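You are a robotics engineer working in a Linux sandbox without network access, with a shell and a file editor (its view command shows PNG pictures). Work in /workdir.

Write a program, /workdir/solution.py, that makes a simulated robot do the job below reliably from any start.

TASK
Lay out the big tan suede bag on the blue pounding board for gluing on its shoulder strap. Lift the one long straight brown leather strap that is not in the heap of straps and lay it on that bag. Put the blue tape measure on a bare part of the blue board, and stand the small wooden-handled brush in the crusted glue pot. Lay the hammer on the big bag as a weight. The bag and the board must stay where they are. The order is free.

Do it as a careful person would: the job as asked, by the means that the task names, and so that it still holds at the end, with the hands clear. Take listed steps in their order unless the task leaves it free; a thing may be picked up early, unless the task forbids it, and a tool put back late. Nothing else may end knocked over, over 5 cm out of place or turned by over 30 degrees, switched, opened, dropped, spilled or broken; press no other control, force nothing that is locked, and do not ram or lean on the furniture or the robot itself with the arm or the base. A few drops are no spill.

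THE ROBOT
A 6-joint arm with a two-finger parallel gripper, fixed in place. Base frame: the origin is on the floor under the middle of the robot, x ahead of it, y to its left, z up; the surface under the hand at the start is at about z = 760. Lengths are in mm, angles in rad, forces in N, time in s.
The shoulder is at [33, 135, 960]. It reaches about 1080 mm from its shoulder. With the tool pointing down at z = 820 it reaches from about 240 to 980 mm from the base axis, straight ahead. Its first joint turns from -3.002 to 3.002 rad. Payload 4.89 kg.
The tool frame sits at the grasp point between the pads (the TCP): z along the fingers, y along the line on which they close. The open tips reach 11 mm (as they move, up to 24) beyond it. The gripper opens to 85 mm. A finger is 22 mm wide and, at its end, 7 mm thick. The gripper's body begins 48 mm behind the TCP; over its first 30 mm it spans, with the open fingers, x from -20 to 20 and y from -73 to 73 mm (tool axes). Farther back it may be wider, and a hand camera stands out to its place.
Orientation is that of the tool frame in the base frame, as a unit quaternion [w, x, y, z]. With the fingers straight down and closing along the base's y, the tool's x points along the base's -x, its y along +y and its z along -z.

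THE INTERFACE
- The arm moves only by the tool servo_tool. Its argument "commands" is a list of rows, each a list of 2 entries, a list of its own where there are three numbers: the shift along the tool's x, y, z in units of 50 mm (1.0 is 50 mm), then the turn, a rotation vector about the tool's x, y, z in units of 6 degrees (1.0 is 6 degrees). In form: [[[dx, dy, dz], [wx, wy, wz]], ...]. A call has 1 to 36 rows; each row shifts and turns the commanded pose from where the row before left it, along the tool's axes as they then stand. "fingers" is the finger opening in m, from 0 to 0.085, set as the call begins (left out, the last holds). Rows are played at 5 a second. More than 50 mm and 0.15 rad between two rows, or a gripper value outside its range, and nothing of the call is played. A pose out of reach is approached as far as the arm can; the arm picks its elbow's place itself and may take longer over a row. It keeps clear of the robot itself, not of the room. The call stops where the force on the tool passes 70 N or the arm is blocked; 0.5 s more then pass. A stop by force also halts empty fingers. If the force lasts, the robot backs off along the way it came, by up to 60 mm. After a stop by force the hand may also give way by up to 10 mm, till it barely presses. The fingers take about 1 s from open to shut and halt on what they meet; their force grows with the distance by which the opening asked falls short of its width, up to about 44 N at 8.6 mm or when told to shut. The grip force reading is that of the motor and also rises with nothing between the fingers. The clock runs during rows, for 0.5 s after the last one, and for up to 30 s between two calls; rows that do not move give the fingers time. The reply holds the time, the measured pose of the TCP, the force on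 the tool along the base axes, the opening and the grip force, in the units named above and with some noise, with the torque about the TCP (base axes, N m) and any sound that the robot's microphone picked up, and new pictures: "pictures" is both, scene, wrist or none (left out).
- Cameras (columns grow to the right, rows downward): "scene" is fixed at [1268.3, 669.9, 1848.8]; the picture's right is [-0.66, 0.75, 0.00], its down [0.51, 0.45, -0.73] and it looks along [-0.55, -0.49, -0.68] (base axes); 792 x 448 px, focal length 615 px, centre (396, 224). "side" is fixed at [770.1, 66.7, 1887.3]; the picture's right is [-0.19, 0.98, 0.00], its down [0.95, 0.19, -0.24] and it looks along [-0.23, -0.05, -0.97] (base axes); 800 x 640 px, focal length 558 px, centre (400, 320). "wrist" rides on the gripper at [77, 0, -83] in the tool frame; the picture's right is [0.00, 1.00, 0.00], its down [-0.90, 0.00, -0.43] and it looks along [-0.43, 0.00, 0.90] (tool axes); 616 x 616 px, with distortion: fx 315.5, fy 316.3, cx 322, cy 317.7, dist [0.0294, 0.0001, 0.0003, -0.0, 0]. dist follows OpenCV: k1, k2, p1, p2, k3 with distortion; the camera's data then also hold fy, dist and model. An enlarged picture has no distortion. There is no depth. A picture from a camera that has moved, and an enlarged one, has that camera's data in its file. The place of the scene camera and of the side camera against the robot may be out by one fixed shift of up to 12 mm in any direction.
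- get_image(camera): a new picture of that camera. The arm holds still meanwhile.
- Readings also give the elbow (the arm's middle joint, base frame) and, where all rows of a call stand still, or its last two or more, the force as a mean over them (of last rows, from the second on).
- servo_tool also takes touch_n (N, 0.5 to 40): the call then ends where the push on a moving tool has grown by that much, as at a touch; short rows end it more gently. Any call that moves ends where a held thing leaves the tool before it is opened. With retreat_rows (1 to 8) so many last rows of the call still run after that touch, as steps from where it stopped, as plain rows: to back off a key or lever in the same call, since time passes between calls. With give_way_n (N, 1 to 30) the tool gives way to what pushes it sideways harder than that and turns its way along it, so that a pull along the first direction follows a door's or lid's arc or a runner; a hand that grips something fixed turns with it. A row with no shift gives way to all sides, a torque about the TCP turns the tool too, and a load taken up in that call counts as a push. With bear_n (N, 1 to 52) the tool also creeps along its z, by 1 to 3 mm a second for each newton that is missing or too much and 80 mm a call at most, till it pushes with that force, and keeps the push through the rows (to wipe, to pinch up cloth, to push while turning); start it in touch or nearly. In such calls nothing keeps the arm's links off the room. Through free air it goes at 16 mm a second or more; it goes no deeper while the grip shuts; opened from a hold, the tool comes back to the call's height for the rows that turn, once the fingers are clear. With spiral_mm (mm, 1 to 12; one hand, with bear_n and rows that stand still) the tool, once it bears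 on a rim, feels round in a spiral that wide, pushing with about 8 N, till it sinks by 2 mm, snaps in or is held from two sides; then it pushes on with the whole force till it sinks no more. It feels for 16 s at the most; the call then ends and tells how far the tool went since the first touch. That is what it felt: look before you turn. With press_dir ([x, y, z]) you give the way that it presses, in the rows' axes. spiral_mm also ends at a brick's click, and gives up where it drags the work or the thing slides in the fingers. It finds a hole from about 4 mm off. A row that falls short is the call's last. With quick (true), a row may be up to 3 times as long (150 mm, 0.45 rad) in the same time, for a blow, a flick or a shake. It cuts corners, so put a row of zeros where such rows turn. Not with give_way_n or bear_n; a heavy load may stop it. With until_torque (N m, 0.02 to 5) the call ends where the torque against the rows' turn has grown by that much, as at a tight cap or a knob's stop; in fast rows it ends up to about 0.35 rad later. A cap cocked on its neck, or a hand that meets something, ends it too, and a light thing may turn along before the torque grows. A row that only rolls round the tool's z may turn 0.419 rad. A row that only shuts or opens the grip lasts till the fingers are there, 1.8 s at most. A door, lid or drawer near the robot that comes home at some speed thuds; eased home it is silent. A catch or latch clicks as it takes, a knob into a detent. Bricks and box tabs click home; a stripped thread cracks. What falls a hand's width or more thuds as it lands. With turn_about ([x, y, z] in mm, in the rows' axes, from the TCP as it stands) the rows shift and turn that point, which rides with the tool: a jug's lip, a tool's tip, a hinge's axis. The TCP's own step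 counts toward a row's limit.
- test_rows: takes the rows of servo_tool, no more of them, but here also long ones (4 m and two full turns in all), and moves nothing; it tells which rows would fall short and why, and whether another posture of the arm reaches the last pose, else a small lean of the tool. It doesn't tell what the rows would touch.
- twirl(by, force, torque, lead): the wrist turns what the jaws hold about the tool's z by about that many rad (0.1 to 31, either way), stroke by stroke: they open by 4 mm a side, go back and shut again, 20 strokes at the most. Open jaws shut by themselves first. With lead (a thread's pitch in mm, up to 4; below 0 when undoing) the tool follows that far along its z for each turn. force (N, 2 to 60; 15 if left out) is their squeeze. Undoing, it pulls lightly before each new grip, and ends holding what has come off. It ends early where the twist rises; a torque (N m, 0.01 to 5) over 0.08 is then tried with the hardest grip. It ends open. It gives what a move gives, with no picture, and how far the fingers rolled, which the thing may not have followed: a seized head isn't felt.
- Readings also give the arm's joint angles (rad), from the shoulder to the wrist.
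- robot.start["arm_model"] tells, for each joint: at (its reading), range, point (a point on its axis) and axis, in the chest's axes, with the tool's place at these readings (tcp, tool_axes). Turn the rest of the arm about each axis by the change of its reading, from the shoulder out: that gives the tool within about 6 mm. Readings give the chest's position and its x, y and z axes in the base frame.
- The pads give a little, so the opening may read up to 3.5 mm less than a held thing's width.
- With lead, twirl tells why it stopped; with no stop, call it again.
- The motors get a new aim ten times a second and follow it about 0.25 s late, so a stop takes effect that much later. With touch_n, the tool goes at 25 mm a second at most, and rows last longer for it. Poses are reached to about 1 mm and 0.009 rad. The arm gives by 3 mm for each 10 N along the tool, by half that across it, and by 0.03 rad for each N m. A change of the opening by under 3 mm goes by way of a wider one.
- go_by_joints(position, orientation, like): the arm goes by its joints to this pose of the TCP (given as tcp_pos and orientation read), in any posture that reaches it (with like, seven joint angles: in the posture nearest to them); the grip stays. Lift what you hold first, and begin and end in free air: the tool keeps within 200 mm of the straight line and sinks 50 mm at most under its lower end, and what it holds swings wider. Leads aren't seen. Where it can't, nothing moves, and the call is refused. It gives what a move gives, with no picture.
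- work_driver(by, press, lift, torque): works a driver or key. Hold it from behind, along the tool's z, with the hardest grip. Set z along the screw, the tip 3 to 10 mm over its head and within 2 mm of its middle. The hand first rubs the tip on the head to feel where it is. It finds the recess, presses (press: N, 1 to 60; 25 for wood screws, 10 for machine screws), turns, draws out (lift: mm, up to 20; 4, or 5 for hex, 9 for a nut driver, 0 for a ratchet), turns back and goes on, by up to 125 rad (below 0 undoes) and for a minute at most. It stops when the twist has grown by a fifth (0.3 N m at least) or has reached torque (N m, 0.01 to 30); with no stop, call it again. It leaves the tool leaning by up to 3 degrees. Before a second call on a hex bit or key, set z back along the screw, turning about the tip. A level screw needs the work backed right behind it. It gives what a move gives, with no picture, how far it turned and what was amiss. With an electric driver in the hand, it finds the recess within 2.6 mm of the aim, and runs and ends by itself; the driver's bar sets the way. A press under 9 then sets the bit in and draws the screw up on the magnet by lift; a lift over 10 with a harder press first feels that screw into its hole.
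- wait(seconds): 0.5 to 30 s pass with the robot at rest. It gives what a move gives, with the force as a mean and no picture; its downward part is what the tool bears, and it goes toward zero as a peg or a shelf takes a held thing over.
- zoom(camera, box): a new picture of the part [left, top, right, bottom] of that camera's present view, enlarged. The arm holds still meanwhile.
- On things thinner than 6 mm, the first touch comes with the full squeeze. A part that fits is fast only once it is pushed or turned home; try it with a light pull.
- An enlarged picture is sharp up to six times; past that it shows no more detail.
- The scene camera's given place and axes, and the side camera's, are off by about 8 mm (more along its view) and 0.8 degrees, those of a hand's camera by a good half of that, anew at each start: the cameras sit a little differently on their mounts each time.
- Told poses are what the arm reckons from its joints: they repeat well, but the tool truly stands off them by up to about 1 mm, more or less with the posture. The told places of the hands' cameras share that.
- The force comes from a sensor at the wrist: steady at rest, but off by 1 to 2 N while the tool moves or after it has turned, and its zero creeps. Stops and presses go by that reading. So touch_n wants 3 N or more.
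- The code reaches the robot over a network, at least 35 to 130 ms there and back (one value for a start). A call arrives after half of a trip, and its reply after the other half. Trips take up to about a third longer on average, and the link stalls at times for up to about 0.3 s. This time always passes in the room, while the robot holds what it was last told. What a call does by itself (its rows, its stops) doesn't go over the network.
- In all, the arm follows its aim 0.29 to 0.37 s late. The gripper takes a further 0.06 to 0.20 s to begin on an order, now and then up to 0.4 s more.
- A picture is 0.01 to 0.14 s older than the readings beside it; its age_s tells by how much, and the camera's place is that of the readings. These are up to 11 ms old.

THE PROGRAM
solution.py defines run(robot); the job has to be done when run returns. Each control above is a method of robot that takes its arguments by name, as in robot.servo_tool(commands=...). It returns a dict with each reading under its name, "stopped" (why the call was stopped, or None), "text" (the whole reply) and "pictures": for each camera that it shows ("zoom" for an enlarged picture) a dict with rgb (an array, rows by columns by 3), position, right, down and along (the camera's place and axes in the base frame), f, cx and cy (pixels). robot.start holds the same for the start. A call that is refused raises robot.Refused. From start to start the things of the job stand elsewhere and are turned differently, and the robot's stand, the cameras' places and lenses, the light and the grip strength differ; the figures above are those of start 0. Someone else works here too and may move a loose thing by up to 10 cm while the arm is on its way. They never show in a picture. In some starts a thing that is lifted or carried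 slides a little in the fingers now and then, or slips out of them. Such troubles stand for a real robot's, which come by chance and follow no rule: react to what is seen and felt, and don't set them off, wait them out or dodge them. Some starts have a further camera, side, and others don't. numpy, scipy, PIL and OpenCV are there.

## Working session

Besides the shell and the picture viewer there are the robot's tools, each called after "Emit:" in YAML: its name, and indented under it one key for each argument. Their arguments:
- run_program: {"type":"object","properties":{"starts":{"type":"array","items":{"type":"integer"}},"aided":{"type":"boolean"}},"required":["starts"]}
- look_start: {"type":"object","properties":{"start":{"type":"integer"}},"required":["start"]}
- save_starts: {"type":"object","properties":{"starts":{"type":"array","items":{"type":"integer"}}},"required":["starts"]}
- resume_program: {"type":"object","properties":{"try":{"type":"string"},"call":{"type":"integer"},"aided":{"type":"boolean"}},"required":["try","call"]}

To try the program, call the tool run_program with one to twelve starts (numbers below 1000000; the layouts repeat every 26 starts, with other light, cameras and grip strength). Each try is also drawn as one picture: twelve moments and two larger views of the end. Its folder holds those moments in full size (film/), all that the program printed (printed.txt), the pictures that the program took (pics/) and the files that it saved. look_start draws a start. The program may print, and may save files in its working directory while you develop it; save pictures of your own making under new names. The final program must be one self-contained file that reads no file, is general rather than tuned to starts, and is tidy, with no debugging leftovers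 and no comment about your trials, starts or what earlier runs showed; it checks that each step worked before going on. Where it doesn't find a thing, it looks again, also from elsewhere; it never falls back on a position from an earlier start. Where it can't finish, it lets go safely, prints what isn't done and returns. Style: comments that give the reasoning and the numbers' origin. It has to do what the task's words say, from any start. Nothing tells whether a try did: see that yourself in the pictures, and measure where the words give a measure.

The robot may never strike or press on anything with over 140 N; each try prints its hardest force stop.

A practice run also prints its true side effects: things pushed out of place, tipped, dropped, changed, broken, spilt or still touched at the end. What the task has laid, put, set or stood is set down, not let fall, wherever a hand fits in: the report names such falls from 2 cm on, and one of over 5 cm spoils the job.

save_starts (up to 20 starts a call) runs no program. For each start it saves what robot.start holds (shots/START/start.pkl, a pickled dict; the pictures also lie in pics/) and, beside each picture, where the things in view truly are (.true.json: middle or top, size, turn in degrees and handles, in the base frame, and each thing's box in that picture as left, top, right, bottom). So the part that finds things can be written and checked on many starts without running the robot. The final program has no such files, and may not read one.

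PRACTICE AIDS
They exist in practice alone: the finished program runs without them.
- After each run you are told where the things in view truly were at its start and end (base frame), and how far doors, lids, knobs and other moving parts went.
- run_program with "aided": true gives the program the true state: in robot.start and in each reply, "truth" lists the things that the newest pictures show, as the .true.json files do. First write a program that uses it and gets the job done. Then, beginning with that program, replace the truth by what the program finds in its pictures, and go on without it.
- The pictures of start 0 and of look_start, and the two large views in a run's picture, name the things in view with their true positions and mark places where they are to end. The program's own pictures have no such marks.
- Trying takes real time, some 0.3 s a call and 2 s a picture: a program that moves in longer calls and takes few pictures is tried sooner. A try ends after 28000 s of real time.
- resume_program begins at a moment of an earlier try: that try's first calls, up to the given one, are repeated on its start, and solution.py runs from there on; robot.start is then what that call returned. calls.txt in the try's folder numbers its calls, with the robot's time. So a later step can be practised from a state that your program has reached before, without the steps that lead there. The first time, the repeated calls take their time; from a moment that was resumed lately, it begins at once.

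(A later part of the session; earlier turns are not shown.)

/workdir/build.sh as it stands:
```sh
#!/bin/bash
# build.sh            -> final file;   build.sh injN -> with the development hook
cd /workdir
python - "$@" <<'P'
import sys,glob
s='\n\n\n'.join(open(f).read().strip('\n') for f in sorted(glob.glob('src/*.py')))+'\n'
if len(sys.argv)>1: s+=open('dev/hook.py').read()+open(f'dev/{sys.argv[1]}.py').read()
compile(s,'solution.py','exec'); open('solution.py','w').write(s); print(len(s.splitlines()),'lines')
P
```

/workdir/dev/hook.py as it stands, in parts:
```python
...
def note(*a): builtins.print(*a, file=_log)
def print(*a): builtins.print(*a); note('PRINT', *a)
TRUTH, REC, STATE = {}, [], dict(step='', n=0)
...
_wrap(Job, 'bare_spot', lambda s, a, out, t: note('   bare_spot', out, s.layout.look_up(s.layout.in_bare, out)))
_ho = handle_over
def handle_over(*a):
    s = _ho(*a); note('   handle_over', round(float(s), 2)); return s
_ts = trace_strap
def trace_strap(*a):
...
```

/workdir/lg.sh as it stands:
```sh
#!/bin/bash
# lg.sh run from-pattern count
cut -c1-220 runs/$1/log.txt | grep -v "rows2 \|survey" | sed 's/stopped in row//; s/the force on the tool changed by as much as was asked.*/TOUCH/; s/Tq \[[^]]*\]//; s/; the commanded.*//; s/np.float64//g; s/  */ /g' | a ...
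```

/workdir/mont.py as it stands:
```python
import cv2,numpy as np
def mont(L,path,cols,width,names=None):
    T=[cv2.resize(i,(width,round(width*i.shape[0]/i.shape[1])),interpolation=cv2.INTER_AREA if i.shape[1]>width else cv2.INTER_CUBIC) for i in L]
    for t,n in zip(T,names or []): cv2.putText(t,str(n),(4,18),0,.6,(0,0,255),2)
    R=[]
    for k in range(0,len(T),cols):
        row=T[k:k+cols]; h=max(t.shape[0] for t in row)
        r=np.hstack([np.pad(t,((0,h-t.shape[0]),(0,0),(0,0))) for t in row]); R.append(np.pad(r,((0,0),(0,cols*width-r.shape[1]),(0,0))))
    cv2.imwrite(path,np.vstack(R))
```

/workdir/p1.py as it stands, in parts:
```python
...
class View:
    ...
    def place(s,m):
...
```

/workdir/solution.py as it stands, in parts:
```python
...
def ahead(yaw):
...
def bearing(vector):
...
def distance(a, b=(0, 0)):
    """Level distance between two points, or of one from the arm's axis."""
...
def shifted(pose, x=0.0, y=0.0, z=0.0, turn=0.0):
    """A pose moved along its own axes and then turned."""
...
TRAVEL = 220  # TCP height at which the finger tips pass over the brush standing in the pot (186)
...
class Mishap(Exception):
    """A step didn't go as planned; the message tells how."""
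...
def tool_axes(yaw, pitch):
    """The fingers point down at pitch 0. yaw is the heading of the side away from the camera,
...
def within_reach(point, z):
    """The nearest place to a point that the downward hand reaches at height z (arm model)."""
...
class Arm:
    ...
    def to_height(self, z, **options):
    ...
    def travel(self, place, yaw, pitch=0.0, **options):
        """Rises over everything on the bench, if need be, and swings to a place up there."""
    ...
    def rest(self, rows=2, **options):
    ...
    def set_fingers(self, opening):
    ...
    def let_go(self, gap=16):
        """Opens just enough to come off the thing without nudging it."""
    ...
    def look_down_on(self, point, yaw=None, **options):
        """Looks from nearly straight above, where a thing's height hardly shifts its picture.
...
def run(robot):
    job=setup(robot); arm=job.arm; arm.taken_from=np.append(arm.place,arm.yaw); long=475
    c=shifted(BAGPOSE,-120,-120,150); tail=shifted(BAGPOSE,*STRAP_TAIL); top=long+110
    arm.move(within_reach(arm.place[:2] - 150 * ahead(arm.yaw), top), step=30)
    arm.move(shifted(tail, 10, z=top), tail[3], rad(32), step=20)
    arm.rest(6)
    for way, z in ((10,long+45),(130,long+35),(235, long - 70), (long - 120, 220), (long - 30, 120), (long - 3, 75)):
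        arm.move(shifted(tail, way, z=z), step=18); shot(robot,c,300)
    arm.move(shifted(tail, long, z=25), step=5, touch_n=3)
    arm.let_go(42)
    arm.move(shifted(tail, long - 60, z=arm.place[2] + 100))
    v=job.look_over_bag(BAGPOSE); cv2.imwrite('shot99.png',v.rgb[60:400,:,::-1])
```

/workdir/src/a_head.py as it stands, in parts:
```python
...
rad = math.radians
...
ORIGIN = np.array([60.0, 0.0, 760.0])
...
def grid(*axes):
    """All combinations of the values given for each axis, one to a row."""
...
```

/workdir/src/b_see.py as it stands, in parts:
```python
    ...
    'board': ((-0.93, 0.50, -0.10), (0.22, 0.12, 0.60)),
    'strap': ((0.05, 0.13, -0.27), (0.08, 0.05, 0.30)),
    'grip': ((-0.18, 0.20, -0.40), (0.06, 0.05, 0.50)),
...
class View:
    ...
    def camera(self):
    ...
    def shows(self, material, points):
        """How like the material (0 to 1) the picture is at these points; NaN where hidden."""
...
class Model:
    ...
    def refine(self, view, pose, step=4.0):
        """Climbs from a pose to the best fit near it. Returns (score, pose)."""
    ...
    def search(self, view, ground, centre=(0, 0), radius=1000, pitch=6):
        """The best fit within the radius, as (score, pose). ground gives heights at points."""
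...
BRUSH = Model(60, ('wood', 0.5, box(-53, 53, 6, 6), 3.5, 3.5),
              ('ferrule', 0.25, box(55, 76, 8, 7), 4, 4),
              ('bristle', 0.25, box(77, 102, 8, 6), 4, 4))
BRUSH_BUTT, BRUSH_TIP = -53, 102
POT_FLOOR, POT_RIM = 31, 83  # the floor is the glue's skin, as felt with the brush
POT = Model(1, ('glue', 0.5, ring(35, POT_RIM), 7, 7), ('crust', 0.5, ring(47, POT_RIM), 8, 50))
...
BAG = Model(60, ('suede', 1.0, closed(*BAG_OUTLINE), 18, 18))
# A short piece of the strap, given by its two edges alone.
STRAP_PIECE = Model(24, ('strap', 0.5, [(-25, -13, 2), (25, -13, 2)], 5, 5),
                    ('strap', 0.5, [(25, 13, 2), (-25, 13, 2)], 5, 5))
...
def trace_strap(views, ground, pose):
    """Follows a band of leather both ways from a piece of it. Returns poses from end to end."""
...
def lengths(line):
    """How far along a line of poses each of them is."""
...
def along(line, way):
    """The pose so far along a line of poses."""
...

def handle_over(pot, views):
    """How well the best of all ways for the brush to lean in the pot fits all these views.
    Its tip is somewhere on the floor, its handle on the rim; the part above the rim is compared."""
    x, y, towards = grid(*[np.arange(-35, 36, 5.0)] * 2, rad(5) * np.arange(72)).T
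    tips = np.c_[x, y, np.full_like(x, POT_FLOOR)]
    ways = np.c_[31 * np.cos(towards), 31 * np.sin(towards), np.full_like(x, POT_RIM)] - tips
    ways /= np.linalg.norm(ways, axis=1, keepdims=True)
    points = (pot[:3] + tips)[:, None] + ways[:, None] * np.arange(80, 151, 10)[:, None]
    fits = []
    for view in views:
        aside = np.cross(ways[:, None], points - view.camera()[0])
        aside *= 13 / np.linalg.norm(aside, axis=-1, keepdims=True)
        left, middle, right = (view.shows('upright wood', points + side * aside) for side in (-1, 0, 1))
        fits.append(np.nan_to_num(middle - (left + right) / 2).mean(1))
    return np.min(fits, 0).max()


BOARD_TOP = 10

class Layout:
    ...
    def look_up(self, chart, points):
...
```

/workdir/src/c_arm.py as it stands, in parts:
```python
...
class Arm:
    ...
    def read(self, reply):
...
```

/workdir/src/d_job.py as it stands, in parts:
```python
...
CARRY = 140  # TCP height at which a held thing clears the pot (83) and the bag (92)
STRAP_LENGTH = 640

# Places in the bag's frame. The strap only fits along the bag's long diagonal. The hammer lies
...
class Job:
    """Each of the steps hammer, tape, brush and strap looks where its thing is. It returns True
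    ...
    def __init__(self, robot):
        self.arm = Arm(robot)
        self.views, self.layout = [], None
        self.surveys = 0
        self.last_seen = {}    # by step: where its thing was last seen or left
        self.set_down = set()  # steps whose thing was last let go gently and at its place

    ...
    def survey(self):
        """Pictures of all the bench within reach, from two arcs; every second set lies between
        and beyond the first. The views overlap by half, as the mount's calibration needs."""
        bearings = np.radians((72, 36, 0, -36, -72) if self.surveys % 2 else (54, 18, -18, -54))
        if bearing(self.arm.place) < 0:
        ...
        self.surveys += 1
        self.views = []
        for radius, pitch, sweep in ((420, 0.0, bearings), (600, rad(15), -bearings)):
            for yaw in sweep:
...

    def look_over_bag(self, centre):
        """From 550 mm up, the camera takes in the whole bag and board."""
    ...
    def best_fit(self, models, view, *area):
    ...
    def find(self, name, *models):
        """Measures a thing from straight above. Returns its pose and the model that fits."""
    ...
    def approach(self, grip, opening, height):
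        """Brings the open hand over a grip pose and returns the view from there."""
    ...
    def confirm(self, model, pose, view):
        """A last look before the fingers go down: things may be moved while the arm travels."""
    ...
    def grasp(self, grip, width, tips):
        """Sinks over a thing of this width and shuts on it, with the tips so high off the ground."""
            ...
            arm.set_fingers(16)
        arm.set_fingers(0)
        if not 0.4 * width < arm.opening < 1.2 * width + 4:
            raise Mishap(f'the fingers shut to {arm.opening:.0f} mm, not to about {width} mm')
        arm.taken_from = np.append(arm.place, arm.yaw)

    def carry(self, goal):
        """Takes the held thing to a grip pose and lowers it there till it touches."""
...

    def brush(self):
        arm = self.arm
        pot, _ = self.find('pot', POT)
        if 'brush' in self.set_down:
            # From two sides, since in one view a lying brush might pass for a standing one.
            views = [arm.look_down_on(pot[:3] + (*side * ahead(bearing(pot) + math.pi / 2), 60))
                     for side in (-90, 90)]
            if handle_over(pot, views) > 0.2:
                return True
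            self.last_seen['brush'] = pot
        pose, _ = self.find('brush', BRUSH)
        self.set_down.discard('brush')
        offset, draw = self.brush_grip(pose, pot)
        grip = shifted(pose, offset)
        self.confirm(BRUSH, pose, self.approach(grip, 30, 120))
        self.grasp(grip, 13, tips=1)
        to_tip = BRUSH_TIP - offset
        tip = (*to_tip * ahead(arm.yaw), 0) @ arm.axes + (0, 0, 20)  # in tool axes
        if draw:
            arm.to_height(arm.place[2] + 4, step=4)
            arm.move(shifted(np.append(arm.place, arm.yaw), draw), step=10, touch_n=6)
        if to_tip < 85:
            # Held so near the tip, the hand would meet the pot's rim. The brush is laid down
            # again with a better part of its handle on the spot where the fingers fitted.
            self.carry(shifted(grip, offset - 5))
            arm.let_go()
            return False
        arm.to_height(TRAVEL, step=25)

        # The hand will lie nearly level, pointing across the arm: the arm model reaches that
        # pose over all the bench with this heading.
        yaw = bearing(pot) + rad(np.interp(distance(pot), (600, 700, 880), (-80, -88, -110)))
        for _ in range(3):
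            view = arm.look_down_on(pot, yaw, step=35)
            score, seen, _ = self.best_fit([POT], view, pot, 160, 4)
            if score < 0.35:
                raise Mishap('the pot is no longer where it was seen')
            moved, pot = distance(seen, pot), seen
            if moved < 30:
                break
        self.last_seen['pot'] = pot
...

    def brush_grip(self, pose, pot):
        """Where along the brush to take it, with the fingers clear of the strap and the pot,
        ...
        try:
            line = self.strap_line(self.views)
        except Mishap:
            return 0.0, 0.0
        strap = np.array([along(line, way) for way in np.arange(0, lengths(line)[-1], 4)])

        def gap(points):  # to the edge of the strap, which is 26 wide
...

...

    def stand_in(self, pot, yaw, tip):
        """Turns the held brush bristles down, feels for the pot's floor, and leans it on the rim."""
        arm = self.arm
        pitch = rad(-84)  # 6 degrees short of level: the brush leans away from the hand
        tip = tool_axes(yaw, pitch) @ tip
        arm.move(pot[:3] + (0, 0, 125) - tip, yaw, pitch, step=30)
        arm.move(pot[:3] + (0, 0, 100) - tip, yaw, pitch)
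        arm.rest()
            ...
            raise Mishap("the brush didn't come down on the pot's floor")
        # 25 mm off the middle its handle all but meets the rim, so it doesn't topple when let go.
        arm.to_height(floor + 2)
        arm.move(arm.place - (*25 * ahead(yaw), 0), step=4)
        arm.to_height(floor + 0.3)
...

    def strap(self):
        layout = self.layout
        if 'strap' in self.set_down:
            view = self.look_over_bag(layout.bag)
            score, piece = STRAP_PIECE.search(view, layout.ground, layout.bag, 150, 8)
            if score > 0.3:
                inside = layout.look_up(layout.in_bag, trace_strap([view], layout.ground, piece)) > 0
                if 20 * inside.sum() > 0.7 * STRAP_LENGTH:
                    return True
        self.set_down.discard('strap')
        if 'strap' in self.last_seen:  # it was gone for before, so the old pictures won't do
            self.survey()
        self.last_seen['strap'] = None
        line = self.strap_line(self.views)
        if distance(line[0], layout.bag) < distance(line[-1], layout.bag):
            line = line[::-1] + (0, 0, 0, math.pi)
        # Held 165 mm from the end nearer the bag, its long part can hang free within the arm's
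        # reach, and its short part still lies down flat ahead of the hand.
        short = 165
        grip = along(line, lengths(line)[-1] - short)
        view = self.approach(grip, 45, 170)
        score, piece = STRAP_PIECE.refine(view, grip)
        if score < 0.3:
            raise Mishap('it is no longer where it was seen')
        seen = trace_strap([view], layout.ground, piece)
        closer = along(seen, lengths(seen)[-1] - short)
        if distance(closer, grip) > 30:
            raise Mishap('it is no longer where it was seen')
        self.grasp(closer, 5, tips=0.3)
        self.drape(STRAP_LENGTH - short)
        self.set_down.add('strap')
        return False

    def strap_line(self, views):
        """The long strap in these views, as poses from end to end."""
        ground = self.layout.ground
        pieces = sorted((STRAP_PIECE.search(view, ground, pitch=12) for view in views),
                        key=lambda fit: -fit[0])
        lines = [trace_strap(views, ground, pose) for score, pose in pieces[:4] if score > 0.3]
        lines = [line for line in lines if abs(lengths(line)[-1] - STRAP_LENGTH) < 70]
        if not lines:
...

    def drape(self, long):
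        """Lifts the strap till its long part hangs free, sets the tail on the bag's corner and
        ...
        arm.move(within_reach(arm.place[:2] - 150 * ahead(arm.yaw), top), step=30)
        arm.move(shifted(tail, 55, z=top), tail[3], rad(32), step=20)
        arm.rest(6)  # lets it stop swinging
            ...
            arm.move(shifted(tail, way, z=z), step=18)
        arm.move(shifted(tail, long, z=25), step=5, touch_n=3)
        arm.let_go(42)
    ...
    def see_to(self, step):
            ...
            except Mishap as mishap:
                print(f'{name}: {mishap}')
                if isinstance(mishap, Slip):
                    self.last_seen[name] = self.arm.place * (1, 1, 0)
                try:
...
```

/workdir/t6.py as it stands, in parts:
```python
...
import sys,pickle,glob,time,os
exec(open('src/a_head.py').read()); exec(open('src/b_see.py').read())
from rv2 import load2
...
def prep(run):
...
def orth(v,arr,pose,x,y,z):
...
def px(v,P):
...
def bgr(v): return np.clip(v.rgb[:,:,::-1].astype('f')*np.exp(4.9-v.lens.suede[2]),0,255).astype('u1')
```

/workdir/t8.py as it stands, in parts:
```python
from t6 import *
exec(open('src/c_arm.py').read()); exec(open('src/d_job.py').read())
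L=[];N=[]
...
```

```bash
cd /workdir && python - <<'P'
def sub(f,a,b):
    s=open(f).read(); assert s.count(a)==1,(f,a,s.count(a)); open(f,'w').write(s.replace(a,b))
f='src/b_see.py'
sub(f,"'strap': ((0.05, 0.13, -0.27), (0.08, 0.05, 0.30))","'strap': ((0.03, 0.14, -0.20), (0.08, 0.055, 0.40))")
s=open(f).read(); a=s.index('def handle_over'); b=s.index('BOARD_TOP = 10')
s=s[:a]+'''def brush_in(pot, views):
    """Tries all ways for the brush to lean in the pot, its tip on the floor and its handle on
    the rim, against all these views. Returns the best one's score, tip and direction."""
    x, y, towards = grid(*[np.arange(-35, 36, 5.0)] * 2, rad(5) * np.arange(72)).T
    tips = np.c_[x, y, np.full_like(x, POT_FLOOR)]
    ways = np.c_[31 * np.cos(towards), 31 * np.sin(towards), np.full_like(x, POT_RIM)] - tips
    ways /= np.linalg.norm(ways, axis=1, keepdims=True)
    points = (pot[:3] + tips)[:, None] + ways[:, None] * np.arange(80, 151, 10)[:, None]
    fits = []
    for view in views:
        aside = np.cross(ways[:, None], points - view.camera()[0])
        aside *= 13 / np.linalg.norm(aside, axis=-1, keepdims=True)
        left, middle, right = (view.shows('upright wood', points + side * aside) for side in (-1, 0, 1))
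        fits.append(np.nan_to_num(middle - np.maximum(left, right)).mean(1))
    scores = np.min(fits, 0)
    return scores.max(), pot[:3] + tips[scores.argmax()], ways[scores.argmax()]


'''+s[b:]
open(f,'w').write(s)
P
cat > t12.py <<'P'
from t6 import *
from multiprocessing import Pool
def one(s):
    rec,lens,bag=prep(f'020_start{s}'); o=f'{s} '; f=lambda p,I:brush_in(p,[rec[i]['v'] for i in I])
    pot=np.r_[(np.array(rec[-1]['T']['crusted glue pot']['centre'])-ORIGIN)[:2],0]
    pot0=np.r_[(np.array(rec[8]['T']['crusted glue pot']['centre'])-ORIGIN)[:2],0]
    idx=[i for i,r in enumerate(rec) if r['tag']=='brush' and r['w']>80][:2]
    o+=' '.join(f"{f(pot,[i])[0]:.2f}" for i in idx); b=f(pot,[idx[0],idx[0]-1]); o+=f" first+nadir {b[0]:.2f} tilt {math.degrees(math.asin(b[2][2])):.0f}"
    def near(I): return sorted(I,key=lambda i:np.linalg.norm(px(rec[i]['v'],pot)-(320,250)))[:2]
    o+=f" neg {f(pot0,near(range(8)))[0]:.2f} single "+' '.join(f"{f(pot0,[i])[0]:.2f}" for i in near(range(8)))
    I=[i for i,r in enumerate(rec) if r['tag']=='brush/find'][:1]
    return o+f" nadir {f(pot0,I)[0]:.2f}"
with Pool(2) as P:
    for o in P.imap(one,range(140,152)): print(o,flush=True)
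P
OMP_NUM_THREADS=1 python t12.py
```

```text
140 0.55 0.64 first+nadir 0.54 tilt 79 neg 0.26 single 0.65 0.66 nadir 0.32
141 0.93 0.42 first+nadir 0.77 tilt 87 neg 0.15 single 0.54 0.74 nadir 0.34
142 0.71 0.64 first+nadir 0.60 tilt 87 neg 0.20 single 0.63 0.74 nadir 0.48
143 0.70 0.33 first+nadir 0.61 tilt 83 neg 0.22 single 0.48 0.45 nadir 0.33
144 0.81 0.41 first+nadir 0.56 tilt 85 neg 0.13 single 0.55 0.63 nadir 0.29
145 0.79 0.38 first+nadir 0.48 tilt 85 neg 0.08 single 0.47 0.66 nadir 0.32
146 0.86 0.42 first+nadir 0.60 tilt 84 neg 0.25 single 0.64 0.64 nadir 0.20
147 0.70 0.37 first+nadir 0.37 tilt 82 neg 0.15 single 0.40 0.49 nadir 0.35
148 0.88 0.42 first+nadir 0.78 tilt 87 neg 0.27 single 0.62 0.53 nadir 0.33
149 0.86 0.71 first+nadir 0.82 tilt 87 neg 0.15 single 0.56 0.27 nadir 0.32
150 0.91 0.44 first+nadir 0.85 tilt 83 neg 0.24 single 0.55 0.55 nadir 0.37
151 0.88 0.63 first+nadir 0.85 tilt 83 neg 0.30 single 0.61 0.64 nadir 0.34
```

```bash
cd /workdir && python - <<'P'
def sub(f,a,b):
    s=open(f).read(); assert s.count(a)==1,(f,a,s.count(a)); open(f,'w').write(s.replace(a,b))
def between(f,a,b,new):
    s=open(f).read(); i=s.index(a); j=s.index(b,i); open(f,'w').write(s[:i]+new+s[j:])
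f='src/d_job.py'
between(f,"    def brush(self):","    def brush_grip(",'''    def brush(self):
        arm = self.arm
        pot, _ = self.find('pot', POT)
        in_pot = ('brush' in self.last_seen or 'brush' in self.set_down) and self.look_into(pot)
        if in_pot:
            foot, way = in_pot
            if 'brush' in self.set_down and way[2] > math.cos(rad(35)):
                return True
            self.take_from_pot(foot, way)
            to_tip = 125
        else:
            to_tip, way = self.take_from_bench(pot), (*-ahead(arm.yaw), 0)
            if arm.taken_from is None:
                return False
        to_butt = way @ arm.axes  # the brush's direction in tool axes
        self.set_down.discard('brush')
        arm.to_height(TRAVEL, step=25)

        # The hand will lie nearly level, pointing across the arm: the arm model reaches that
        # pose over all the bench with this heading.
        yaw = bearing(pot) + rad(np.interp(distance(pot), (600, 700, 880), (-80, -88, -110)))
        for _ in range(3):
            view = arm.look_down_on(pot, yaw, step=35)
            score, seen, _ = self.best_fit([POT], view, pot, 160, 4)
            if score < 0.35:
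                raise Mishap('the pot is no longer where it was seen')
            moved, pot = distance(seen, pot), seen
            if moved < 30:
                break
        self.last_seen['pot'] = self.last_seen['brush'] = pot
        self.stand_in(pot, yaw, to_butt, to_tip)
        self.set_down.add('brush')
        return False

    def look_into(self, pot):
        """The tip and direction of the brush if it is in the pot. It takes two views to tell
        its slant, and to tell it from a brush that lies behind the pot."""
        views = [self.arm.look_down_on(pot[:3] + (*-110 * ahead(yaw), 100), yaw)
                 for yaw in bearing(pot) + np.radians((45, 135))]
        score, foot, way = brush_in(pot, views)
        return (foot, way) if score > 0.4 else None  # an empty pot scores 0.3 at the most

    def take_from_pot(self, foot, way):
        """Takes a brush that slants in the pot by the part of its handle over the rim."""
        arm, grip = self.arm, foot + 125 * way
        arm.travel(within_reach(grip, TRAVEL), bearing(-way), fingers=0.045)
        if arm.move(grip + (0, 0, 16), step=4, touch_n=4):
            raise Mishap('a finger came down on something')
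        self.shut_on(13)
        arm.move(arm.place + 30 * way, step=10)

    def take_from_bench(self, pot):
        """Takes the lying brush. Returns how far from its tip it is held."""
        arm = self.arm
        pose, _ = self.find('brush', BRUSH)
        offset, draw = self.brush_grip(pose, pot)
        grip = shifted(pose, offset)
        self.confirm(BRUSH, pose, self.approach(grip, 30, 120))
        self.grasp(grip, 13, tips=1)
        if draw:
            arm.to_height(arm.place[2] + 4, step=4)
            arm.move(shifted(np.append(arm.place, arm.yaw), draw), step=10, touch_n=6)
        if BRUSH_TIP - offset < 85:
            # Held so near the tip, the hand would meet the pot's rim. The brush is laid down
            # again with a better part of its handle on the spot where the fingers fitted.
            self.carry(shifted(grip, offset - 5))
            arm.let_go()
        return BRUSH_TIP - offset

''')
sub(f,'''    def stand_in(self, pot, yaw, tip):''','''    def stand_in(self, pot, yaw, to_butt, to_tip):''')
sub(f,'''        pitch = rad(-84)  # 6 degrees short of level: the brush leans away from the hand
        tip = tool_axes(yaw, pitch) @ tip
''','''        # 6 degrees short of upright, leaning away from the hand.
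        pitch = max(rad(-88), rad(-84) - math.asin(to_butt[2]))
        tip = tool_axes(yaw, pitch) @ ((0, 0, 20) - to_tip * to_butt)  # held 20 mm beyond the TCP
''')
sub(f,'''        # 25 mm off the middle its handle all but meets the rim, so it doesn't topple when let go.
''','''        # 32 mm off the middle the handle is sure to rest on the uneven rim. With a gap it would
        # tip over when let go, and its bristles would skid across the floor.
''')
sub(f,"(*25 * ahead(yaw), 0)","(*32 * ahead(yaw), 0)")
sub(f,'''        arm.set_fingers(0)
        if not 0.4 * width < arm.opening < 1.2 * width + 4:
            raise Mishap(f'the fingers shut to {arm.opening:.0f} mm, not to about {width} mm')
        arm.taken_from = np.append(arm.place, arm.yaw)
''','''        self.shut_on(width)

    def shut_on(self, width):
        arm, self.stale = self.arm, True
        arm.set_fingers(0)
        # The pads give by up to 3.5 mm, and a thing may be caught by its thin side.
        if not 0.5 * width - 2 < arm.opening < 1.2 * width + 4:
            raise Mishap(f'the fingers shut to {arm.opening:.0f} mm, not to about {width} mm')
        arm.taken_from = np.append(arm.place, arm.yaw)
''')
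sub(f,"        self.surveys = 0\n","        self.surveys = 0\n        self.stale = True      # whether anything may have moved since the last survey\n")
sub(f,"        self.views = []\n        for radius","        self.views, self.stale = [], False\n        for radius")
sub(f,"                print(f'{name}: {mishap}')\n","                print(f'{name}: {mishap}')\n                self.stale = True\n")
between(f,"    def strap(self):","    def drape(",'''    def strap(self):
        layout = self.layout
        if self.stale:
            self.survey()
            self.views.append(self.look_over_bag(layout.bag))
        lines = self.strap_traces()
        # Traced points are 20 mm apart. The strap's last fifth lies along the bag's narrow horn
        # and may count as outside.
        if 'strap' in self.set_down and any(
                20 * (layout.look_up(layout.in_bag, line) > 0).sum() > 0.6 * STRAP_LENGTH for line in lines):
            return True
        line = whole_strap(lines)
        if line is None:
            raise Mishap('the long strap is nowhere to be seen')
        # Held 165 mm from one end, its long part can hang free within the arm's reach, and its
        # short part still lies down flat ahead of the hand. The end nearer the bag saves turning
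        # it round, but the fingers must not pinch the bag with it.
        short = 165
        grips = [along(way, lengths(way)[-1] - short) for way in (line, line[::-1] + (0, 0, 0, math.pi))]
        grip = min(grips, key=lambda pose: (layout.look_up(layout.in_bag, pose) > -20,
                                            distance(pose, layout.bag)))
        view = self.approach(grip, 45, 170)
        score, piece = STRAP_PIECE.refine(view, grip)
        if score < 0.3:
            raise Mishap('it is no longer where it was seen')
        seen = trace_strap([view], layout.ground, piece)
        closer = along(seen, lengths(seen)[-1] - short)
        if distance(closer, grip) > 30:
            raise Mishap('it is no longer where it was seen')
        self.set_down.discard('strap')
        self.grasp(closer, 5, tips=0.3)  # it folds along its length between the finger tips
        self.drape(STRAP_LENGTH - short)
        self.set_down.add('strap')
        return False

    def strap_traces(self):
        """Bands of leather in the survey, each as poses from end to end."""
        ground = self.layout.ground
        pieces = sorted((STRAP_PIECE.search(view, ground, pitch=12) for view in self.views),
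                        key=lambda fit: -fit[0])
        return [trace_strap(self.views, ground, pose) for score, pose in pieces[:6] if score > 0.3]

''')
sub(f,'''        try:
            line = self.strap_line(self.views)
        except Mishap:
            return 0.0, 0.0
''','''        line = whole_strap(self.strap_traces())
        if line is None:
            return 0.0, 0.0
''')
between(f,"        arm.move(shifted(tail, 55, z=top)","        arm.move(shifted(tail, long, z=25)",'''        arm.move(shifted(tail, 10, z=top), tail[3], rad(32), step=20)
        arm.rest(6)  # lets it stop swinging
        # Set straight down, the tail could buckle either way and twist. So it is lowered behind
        # the bag's corner and swept over it, which bends it backward. From there the hand stays
        # a little nearer to the tail than the strap is long, so as not to drag it.
        for way, z in ((10, long + 45), (130, long + 35), (235, long - 70), (long - 120, 220),
                       (long - 30, 120), (long - 3, 75)):
            arm.move(shifted(tail, way, z=z), step=18)
''')
sub(f,"STRAP_LENGTH = 640\n","")
f='src/b_see.py'
sub(f,"def brush_in(",'''def whole_strap(lines):
    """The traced line that is as long as the strap, if any: those in the heap are traced for
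    much shorter stretches, as they cross and cover each other."""
    fitting = [line for line in lines if abs(lengths(line)[-1] - STRAP_LENGTH) < 70]
    return min(fitting, key=lambda line: abs(lengths(line)[-1] - STRAP_LENGTH), default=None)


def brush_in(''')
sub(f,"# A short piece of the strap","STRAP_LENGTH = 640\n# A short piece of the strap")
f='dev/hook.py'
between(f,"_ho = handle_over","_ts = trace_strap",'''_ho = brush_in
def brush_in(*a):
    s = _ho(*a); note('   brush_in', round(float(s[0]), 2), 'tilt', round(math.degrees(math.asin(s[2][2]))), 'truth', TRUTH.get('glue brush', {}).get('tilt')); return s
''')
P
cat > dev/inj2.py <<'P'
# brush is first let go in the middle of the pot, so that it slides to a slant; empty pot is checked too
def plan_injection(robot): return {}
_si = Job.stand_in
def _stand(self, pot, yaw, *a):
    if not STATE.get('stood'):
        STATE['stood'] = 1; arm = self.arm; mv = arm.move
        def move(place, *b, **k):
            if k == dict(step=4) and distance(place, arm.place) > 25: place = arm.place + (place - arm.place) * 0.1; note('INJECT short shift')
            return mv(place, *b, **k)
        arm.move = move
        try: _si(self, pot, yaw, *a)
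        finally: del arm.move
    else: _si(self, pot, yaw, *a)
Job.stand_in = _stand
_tb = Job.take_from_bench
def _take(self, pot):
    if not STATE.get('neg'): STATE['neg'] = 1; self.look_into(pot)
    return _tb(self, pot)
Job.take_from_bench = _take
P
./build.sh inj2; python -m pyflakes solution.py 2>&1 | head
```

```text
1074 lines
python3.13: No module named pyflakes
```

Emit:
run_program:
  starts: [152,154,155,161,162,165]
  aided: true

```text
start 152: the program ran to its end; ended at 415 s after 243 calls; force stops 0; side effects: none; picture: runs/023_start152/film.png
truly, at the start (base frame, mm): long shoulder strap middle [401.0, -251.0, 764.0], its own corners [[378.0, 68.0, 761.0], [401.0, -571.0, 761.0], [427.0, -570.0, 761.0], [404.0, 69.0, 761.0]], 100% lying open; suede shoulder bag middle [754.0, 112.0, 788.0]; tape measure middle [323.0, -32.0, 793.0], turned 49.0 degrees; pounding board top [825.0, 35.0, 770.0], turned -87.0 degrees; glue brush middle [361.0, -291.0, 764.0], turned 170.0 degrees; crusted glue pot middle [498.0, -485.0, 801.0], turned 95.0 degrees; cobbler's hammer middle [685.0, -508.0, 774.0], turned -90.0 degrees; blue pounding board middle [825.0, 35.0, 765.0], turned -87.0 degrees; front D-ring middle [819.0, 153.0, 786.0], turned 74.0 degrees
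truly, at the end (base frame, mm): long shoulder strap middle [799.0, 121.0, 793.0], its own corners [[1041.0, 326.0, 777.0], [542.0, -60.0, 836.0], [557.0, -81.0, 830.0], [1057.0, 306.0, 777.0]], 100% lying open; suede shoulder bag middle [754.0, 113.0, 786.0]; tape measure middle [656.0, -175.0, 803.0], turned 0.0 degrees; pounding board top [825.0, 35.0, 770.0], turned -87.0 degrees; glue brush middle [528.0, -459.0, 868.0], turned -133.0 degrees; crusted glue pot middle [505.0, -485.0, 801.0], turned 99.0 degrees; cobbler's hammer middle [850.0, -48.0, 794.0], turned -55.0 degrees
All done.

start 154: the program ran to its end; ended at 598 s after 403 calls; force stops 0; side effects: none; picture: runs/023_start154/film.png
truly, at the start (base frame, mm): long shoulder strap middle [401.0, -2.0, 763.0], its own corners [[380.0, 316.0, 761.0], [398.0, -321.0, 761.0], [424.0, -320.0, 761.0], [406.0, 317.0, 761.0]], 100% lying open; suede shoulder bag middle [754.0, 362.0, 788.0]; tape measure middle [349.0, 48.0, 793.0], turned 83.0 degrees; pounding board top [825.0, 285.0, 770.0], turned -87.0 degrees; glue brush middle [441.0, -107.0, 765.0], turned 113.0 degrees; crusted glue pot middle [430.0, -445.0, 801.0], turned 148.0 degrees; cobbler's hammer middle [685.0, -258.0, 774.0], turned -90.0 degrees
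truly, at the end (base frame, mm): long shoulder strap middle [471.0, -542.0, 773.0], its own corners [[578.0, -418.0, 786.0], [548.0, -420.0, 786.0], [549.0, -421.0, 760.0], [576.0, -417.0, 760.0]], 35% lying open; suede shoulder bag middle [754.0, 363.0, 786.0]; tape measure middle [658.0, 72.0, 803.0], turned 0.0 degrees; pounding board top [825.0, 285.0, 770.0], turned -87.0 degrees; glue brush middle [441.0, -433.0, 868.0], turned -130.0 degrees; crusted glue pot middle [430.0, -445.0, 801.0], turned 148.0 degrees; cobbler's hammer middle [842.0, 198.0, 793.0], turned -55.0 degrees
brush: the brush is nowhere to be seen
strap: the long strap is nowhere to be seen
strap: the long strap is nowhere to be seen
strap: the long strap is nowhere to be seen
strap: the long strap is nowhere to be seen
strap: the long strap is nowhere to be seen
strap: the long strap is nowhere to be seen
strap: the long strap is nowhere to be seen
Not done: the strap isn't on the bag.

start 155: the program ran to its end; ended at 451 s after 263 calls; force stops 0; side effects: none; picture: runs/023_start155/film.png
truly, at the start (base frame, mm): long shoulder strap middle [351.0, -51.0, 761.0], its own corners [[329.0, 269.0, 761.0], [346.0, -371.0, 761.0], [372.0, -370.0, 761.0], [355.0, 269.0, 761.0]], 100% lying open; suede shoulder bag middle [704.0, 312.0, 788.0]; tape measure middle [395.0, 43.0, 793.0], turned 95.0 degrees; pounding board top [775.0, 235.0, 770.0], turned -87.0 degrees; glue brush middle [420.0, -116.0, 764.0], turned -173.0 degrees; crusted glue pot middle [475.0, -259.0, 801.0], turned 173.0 degrees; cobbler's hammer middle [635.0, -308.0, 774.0], turned -90.0 degrees
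truly, at the end (base frame, mm): long shoulder strap middle [749.0, 318.0, 793.0], its own corners [[1004.0, 509.0, 781.0], [486.0, 148.0, 839.0], [499.0, 126.0, 832.0], [1018.0, 487.0, 779.0]], 100% lying open; suede shoulder bag middle [704.0, 312.0, 786.0]; tape measure middle [609.0, 25.0, 803.0], turned -1.0 degrees; pounding board top [775.0, 235.0, 770.0], turned -87.0 degrees; glue brush middle [487.0, -223.0, 868.0], turned -111.0 degrees; crusted glue pot middle [476.0, -253.0, 801.0], turned 173.0 degrees; cobbler's hammer middle [797.0, 147.0, 793.0], turned -56.0 degrees; leather offcut middle [779.0, -281.0, 761.0], its own corners [[818.0, -245.0, 761.0], [729.0, -298.0, 761.0], [740.0, -317.0, 761.0], [829.0, -264.0, 761.0]], 100% lying open
tape: it slipped out of the fingers
All done.

start 161: the program ran to its end; ended at 418 s after 245 calls; force stops 0; side effects: none; picture: runs/023_start161/film.png
truly, at the start (base frame, mm): long shoulder strap middle [400.0, 149.0, 762.0], its own corners [[379.0, 469.0, 761.0], [394.0, -170.0, 761.0], [420.0, -170.0, 761.0], [405.0, 469.0, 761.0]], 100% lying open; suede shoulder bag middle [754.0, 512.0, 788.0]; tape measure middle [285.0, 314.0, 793.0], turned -104.0 degrees; pounding board top [825.0, 435.0, 770.0], turned -87.0 degrees; glue brush middle [338.0, 10.0, 763.0], turned 143.0 degrees; crusted glue pot middle [510.0, -269.0, 801.0], turned -8.0 degrees; cobbler's hammer middle [685.0, -108.0, 774.0], turned -90.0 degrees
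truly, at the end (base frame, mm): long shoulder strap middle [778.0, 501.0, 794.0], its own corners [[1029.0, 696.0, 788.0], [515.0, 327.0, 828.0], [529.0, 306.0, 822.0], [1044.0, 675.0, 785.0]], 100% lying open; suede shoulder bag middle [754.0, 513.0, 786.0]; tape measure middle [658.0, 224.0, 803.0], turned 178.0 degrees; pounding board top [825.0, 435.0, 770.0], turned -87.0 degrees; glue brush middle [522.0, -228.0, 868.0], turned -110.0 degrees; crusted glue pot middle [511.0, -258.0, 801.0], turned -11.0 degrees; cobbler's hammer middle [846.0, 350.0, 793.0], turned -57.0 degrees
All done.

start 162: the program ran to its end; ended at 485 s after 273 calls; force stops 0; side effects: none; picture: runs/023_start162/film.png
truly, at the start (base frame, mm): long shoulder strap middle [400.0, -1.0, 762.0], its own corners [[379.0, 318.0, 761.0], [394.0, -320.0, 761.0], [420.0, -320.0, 761.0], [405.0, 319.0, 761.0]], 100% lying open; suede shoulder bag middle [754.0, 362.0, 788.0]; tape measure middle [310.0, 228.0, 793.0], turned -154.0 degrees; pounding board top [825.0, 285.0, 770.0], turned -87.0 degrees; glue brush middle [363.0, -133.0, 763.0], turned 138.0 degrees; crusted glue pot middle [460.0, -464.0, 801.0], turned -124.0 degrees; cobbler's hammer middle [685.0, -258.0, 774.0], turned -90.0 degrees
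truly, at the end (base frame, mm): long shoulder strap middle [809.0, 377.0, 792.0], its own corners [[1065.0, 564.0, 776.0], [546.0, 208.0, 841.0], [559.0, 187.0, 834.0], [1080.0, 543.0, 773.0]], 100% lying open; suede shoulder bag middle [754.0, 362.0, 786.0]; tape measure middle [658.0, 78.0, 803.0], turned 180.0 degrees; pounding board top [825.0, 285.0, 770.0], turned -87.0 degrees; glue brush middle [484.0, -435.0, 868.0], turned 52.0 degrees; crusted glue pot middle [467.0, -458.0, 801.0], turned -123.0 degrees; cobbler's hammer middle [842.0, 197.0, 794.0], turned -56.0 degrees
All done.

start 165: the program ran to its end; ended at 423 s after 257 calls; force stops 0; side effects: none; picture: runs/023_start165/film.png
truly, at the start (base frame, mm): long shoulder strap middle [350.0, -1.0, 761.0], its own corners [[329.0, 319.0, 761.0], [345.0, -321.0, 761.0], [371.0, -320.0, 761.0], [355.0, 319.0, 761.0]], 100% lying open; suede shoulder bag middle [704.0, 362.0, 788.0]; tape measure middle [432.0, 5.0, 793.0], turned 47.0 degrees; pounding board top [775.0, 285.0, 770.0], turned -87.0 degrees; glue brush middle [280.0, -154.0, 763.0], turned -66.0 degrees; crusted glue pot middle [452.0, -365.0, 801.0], turned -175.0 degrees; cobbler's hammer middle [635.0, -258.0, 774.0], turned -90.0 degrees
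truly, at the end (base frame, mm): long shoulder strap middle [758.0, 356.0, 790.0], its own corners [[1005.0, 556.0, 781.0], [503.0, 169.0, 826.0], [519.0, 149.0, 821.0], [1020.0, 535.0, 777.0]], 100% lying open; suede shoulder bag middle [704.0, 363.0, 786.0]; tape measure middle [607.0, 75.0, 803.0], turned 0.0 degrees; pounding board top [775.0, 285.0, 770.0], turned -87.0 degrees; glue brush middle [472.0, -332.0, 868.0], turned 57.0 degrees; crusted glue pot middle [457.0, -357.0, 801.0], turned -175.0 degrees; cobbler's hammer middle [795.0, 197.0, 793.0], turned -55.0 degrees
tape: it slipped out of the fingers
All done.
```

```bash
cd /workdir && for s in 152 154 155 161 162 165; do echo "== $s: $(grep 'brush_in\|brush_grip' runs/023_start$s/log.txt | sed 's/np.float64//g; s/   brush_//; s/ tilt /\//; s/ truth /\//' | tr '\n' ';')"; done; ./lg.sh 023_start154 "brush_grip" 48 | cut -c1-130
```

```text
== 152: in 0.09/63/1;grip ((17.0), (85.0));in 0.49/38/37;in 0.9/83/83;in 0.89/81/83;
== 154: in 0.08/79/11;grip ((-7.0), (-60.0));in 0.36/78/90;in 0.4/78/90;in 0.42/78/90;
== 155: in 0.11/41/1;grip ((-1.0), (-60.0));in 0.57/36/37;in 0.57/85/86;in 0.54/88/86;
== 161: in 0.09/82/0;grip ((2.0), (45.0));in 0.61/36/37;in 0.61/88/87;in 0.62/86/87;
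== 162: in 0.13/58/0;grip ((35.0), (80.0));in 0.13/60/1;grip ((5.0), (50.0));in 0.69/33/38;in 0.43/84/90;in 0.48/84/90;
== 165: in 0.12/71/0;grip ((-1.0), 0.0);in 0.62/35/37;in 0.64/84/90;in 0.71/84/90;
 brush_grip ((-7.0), (-60.0))
 83 rows17 [ 390.3 -136.6 220. ] F [-0.3, 0.7, -0.2] w 29.4 t 145.6 {'fingers': 0.03} 
 84 rows3 [ 390.5 -135.8 120.5] F [0.1, 0.2, 0.8] w 29.4 t 146.9 
 pic 19 brush/_take/take_from_bench/approach ([381.0, -107.0, 5.0], 113.0, 11, None)
 fit BRUSH r30 0.69 [ 387.5 -129. 0. ] 112 err [-22.8 2.6 -0.6]
 87 rows1 [ 390.5 -135.7 120.5] F [-0.2, 0.5, 0.5] w 29.4 t 149.3 
 88 rows23 [ 390.9 -136.5 30.6] F [-0.5, 0.1, 0.0] w 29.4 t 154.7 {'touch_n': 4} 
 89 rows7 [ 390.6 -136.5 23.9] F [-0.2, -0.2, 0.5] w 29.4 t 156.5 {'touch_n': 4} 6: TOUCH
 90 rows1 [ 390.7 -136.5 28.9] F [-0.4, -0.7, -0.7] w 29.4 t 157.5 
 91 rows1 [ 390.9 -136.3 24.9] F [-0.5, -0.9, -0.6] w 29.4 t 158.4 
 92 rows3 [ 390.9 -136.4 25. ] F [-0.5, -1.1, -0.3] w 13.6 t 160.4 {'fingers': 0.0} 
 93 rows1 [ 390.8 -136.3 29.1] F [-0.4, -0.2, -1.2] w 13.3 t 161.4 
 94 rows7 [ 413.8 -192.5 29.4] F [0.1, 0.6, 0.2] w 13.3 t 164.5 {'touch_n': 6} 
 95 rows8 [ 414.8 -191.7 220.4] F [0.7, 0.3, 0.6] w 13.3 t 166.9 
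 96 rows31 [ 327.5 -492.7 219. ] F [0.9, -2.2, 0.4] w 12.7 t 173.9 
 pic 20 brush ([308.0, -516.0, 196.0], -130.0, 3, None)
 fit POT r160 0.74 [ 369.5 -445. 0. ] -5 err [ 0.4 0.3 -152.5]
 99 rows13 [ 364.3 -452.1 235.7] F [4.3, -4.5, -0.4] w 12.7 t 178.8 
 100 rows1 [ 364.1 -451. 210.3] F [4.1, -4.3, 1.4] w 12.7 t 179.7 
 102 rows21 [ 364.2 -450.4 141.2] F [0.6, 0.1, 0.9] w 12.7 t 185.4 {'touch_n': 3} 19: TOUCH
 103 rows1 [ 364. -450.4 143.3] F [0.9, -0.4, -2.2] w 12.7 t 186.4 
INJECT short shift
 104 rows1 [ 365.9 -448.1 143.2] F [1.0, -0.4, -1.6] w 12.7 t 187.3 
 105 rows1 [ 367. -448.1 141.4] F [0.9, 0.2, -0.9] w 12.7 t 188.3 
 106 rows3 [ 366.8 -448.2 141.4] F [0.4, 0.2, -0.9] w 24.8 t 190.1 {'fingers': 0.0247} 
 107 rows4 [ 331.1 -489.5 146.5] F [1.7, -1.0, -1.1] w 24.8 t 191.6 
 108 rows13 [ 310.4 -512.7 301. ] F [-2.9, 1.0, -1.4] w 24.8 t 195.0 
RESULT False cpu 3.9
STEP brush
 109 rows10 [ 409.3 -492.8 219. ] F [-2.8, 2.3, -0.5] w 85.2 t 197.8 {'fingers': 0.085} 
 pic 21 brush/find ([381.0, -433.0, 108.0], -130.0, 90, None)
 fit POT r160 0.65 [ 368. -444.5 0. ] -3 err [ 2. 0.6 -151.3]
 112 rows6 [ 319.6 -440.6 319.6] F [-3.7, 2.7, -0.7] w 85.2 t 201.2 
 pic 22 brush/look_into ([381.0, -433.0, 108.0], -130.0, 90, None)
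 115 rows12 [ 363. -492.2 319.9] F [-4.3, 4.4, -1.6] w 85.2 t 205.7 
 pic 23 brush/look_into ([381.0, -433.0, 108.0], -130.0, 90, None)
 brush_in 0.36 tilt 78 truth 90
 118 rows17 [ 409. -492.4 219.5] F [-2.9, 2.6, -0.7] w 85.2 t 211.3 {'fingers': 0.085} 
 pic 24 brush/_take/take_from_bench/find ([381.0, -433.0, 108.0], -130.0, 90, None)
 fit BRUSH r160 0.12 [ 354.5 -548.5 0. ] 45 err [105.5 53.9 175.3]
 121 rows9 [ 447.8 -148.8 219.2] F [-2.9, 2.4, -0.9] w 85.2 t 215.9 {'fingers': 0.085} 
 pic 25 brush/_take/take_from_bench/find ([381.0, -433.0, 108.0], -130.0, 90, None)
 124 rows30 [ 99.9 735.7 222. ] F [-3.3, 3.6, -1.4] w 85.2 t 224.9 {'fingers': 0.085} 
 pic 26 brush/_take/take_from_bench/find ([381.0, -433.0, 108.0], -130.0, 90, None)
 fit BRUSH r160 0.16 [ 51. 650. 0.] 180 err [-617.5 -948.9 -50.3]
 127 rows10 [131.1 400.4 441. ] F [-4.0, 4.2, -0.6] w 85.2 t 230.1 {'fingers': 0.085} 
 130 rows6 [339.4 245.1 439.1] F [-3.8, 4.5, -1.4] w 85.2 t 233.5 {'fingers': 0.085} 
 133 rows6 [ 4.192e+02 -1.000e-01 4.410e+02] F [-2.5, 3.4, -0.2] w 85.2 t 236.9 {'fingers': 0.085} 
```

View /workdir/runs/023_start154/film.png

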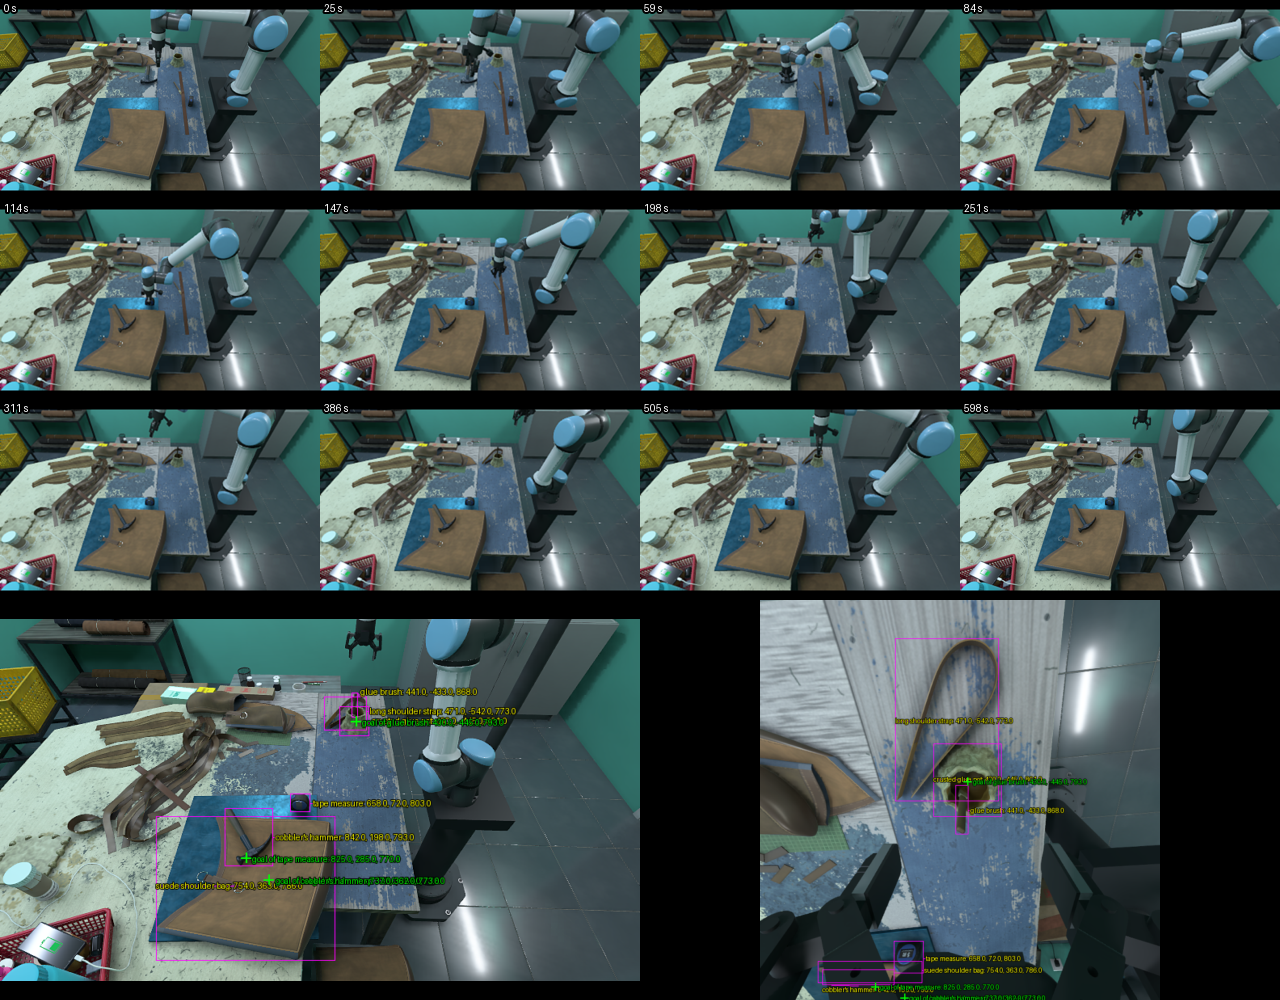

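```bash
cd /workdir && python - <<'P'
from t6 import *
rec,lens,bag=prep('023_start154')
v=rec[19]['v']; t=rec[19]['T']['glue brush']; c=np.array(t['centre'])-ORIGIN
a=orth(v,bgr(v),(c[0],c[1],4,rad(t['yaw'])),np.arange(-30,110,.25),np.arange(-70,70,.25),0)
print(rec[20]['T']['long shoulder strap'])
mont([a,bgr(rec[20]['v']),bgr(rec[21]['v'])],'v/a.png',3,560,['19','20','21'])
P
grep -n "" runs/023_start154/calls.txt | sed -n '92,96p'
```

```text
{'name': 'long shoulder strap', 'centre': [471.0, -542.0, 773.0], 'corners': [[578.0, -418.0, 786.0], [576.0, -417.0, 760.0], [369.0, -622.0, 760.0], [415.0, -659.0, 760.0]], 'top_z': 786.0, 'own_corners': [[578.0, -418.0, 786.0], [548.0, -420.0, 786.0], [549.0, -421.0, 760.0], [576.0, -417.0, 760.0]], 'lies_open': 0.35}
92:92 160.4 s servo_tool
93:93 161.4 s servo_tool
94:94 164.5 s servo_tool
95:95 166.9 s servo_tool
96:96 173.9 s servo_tool
```

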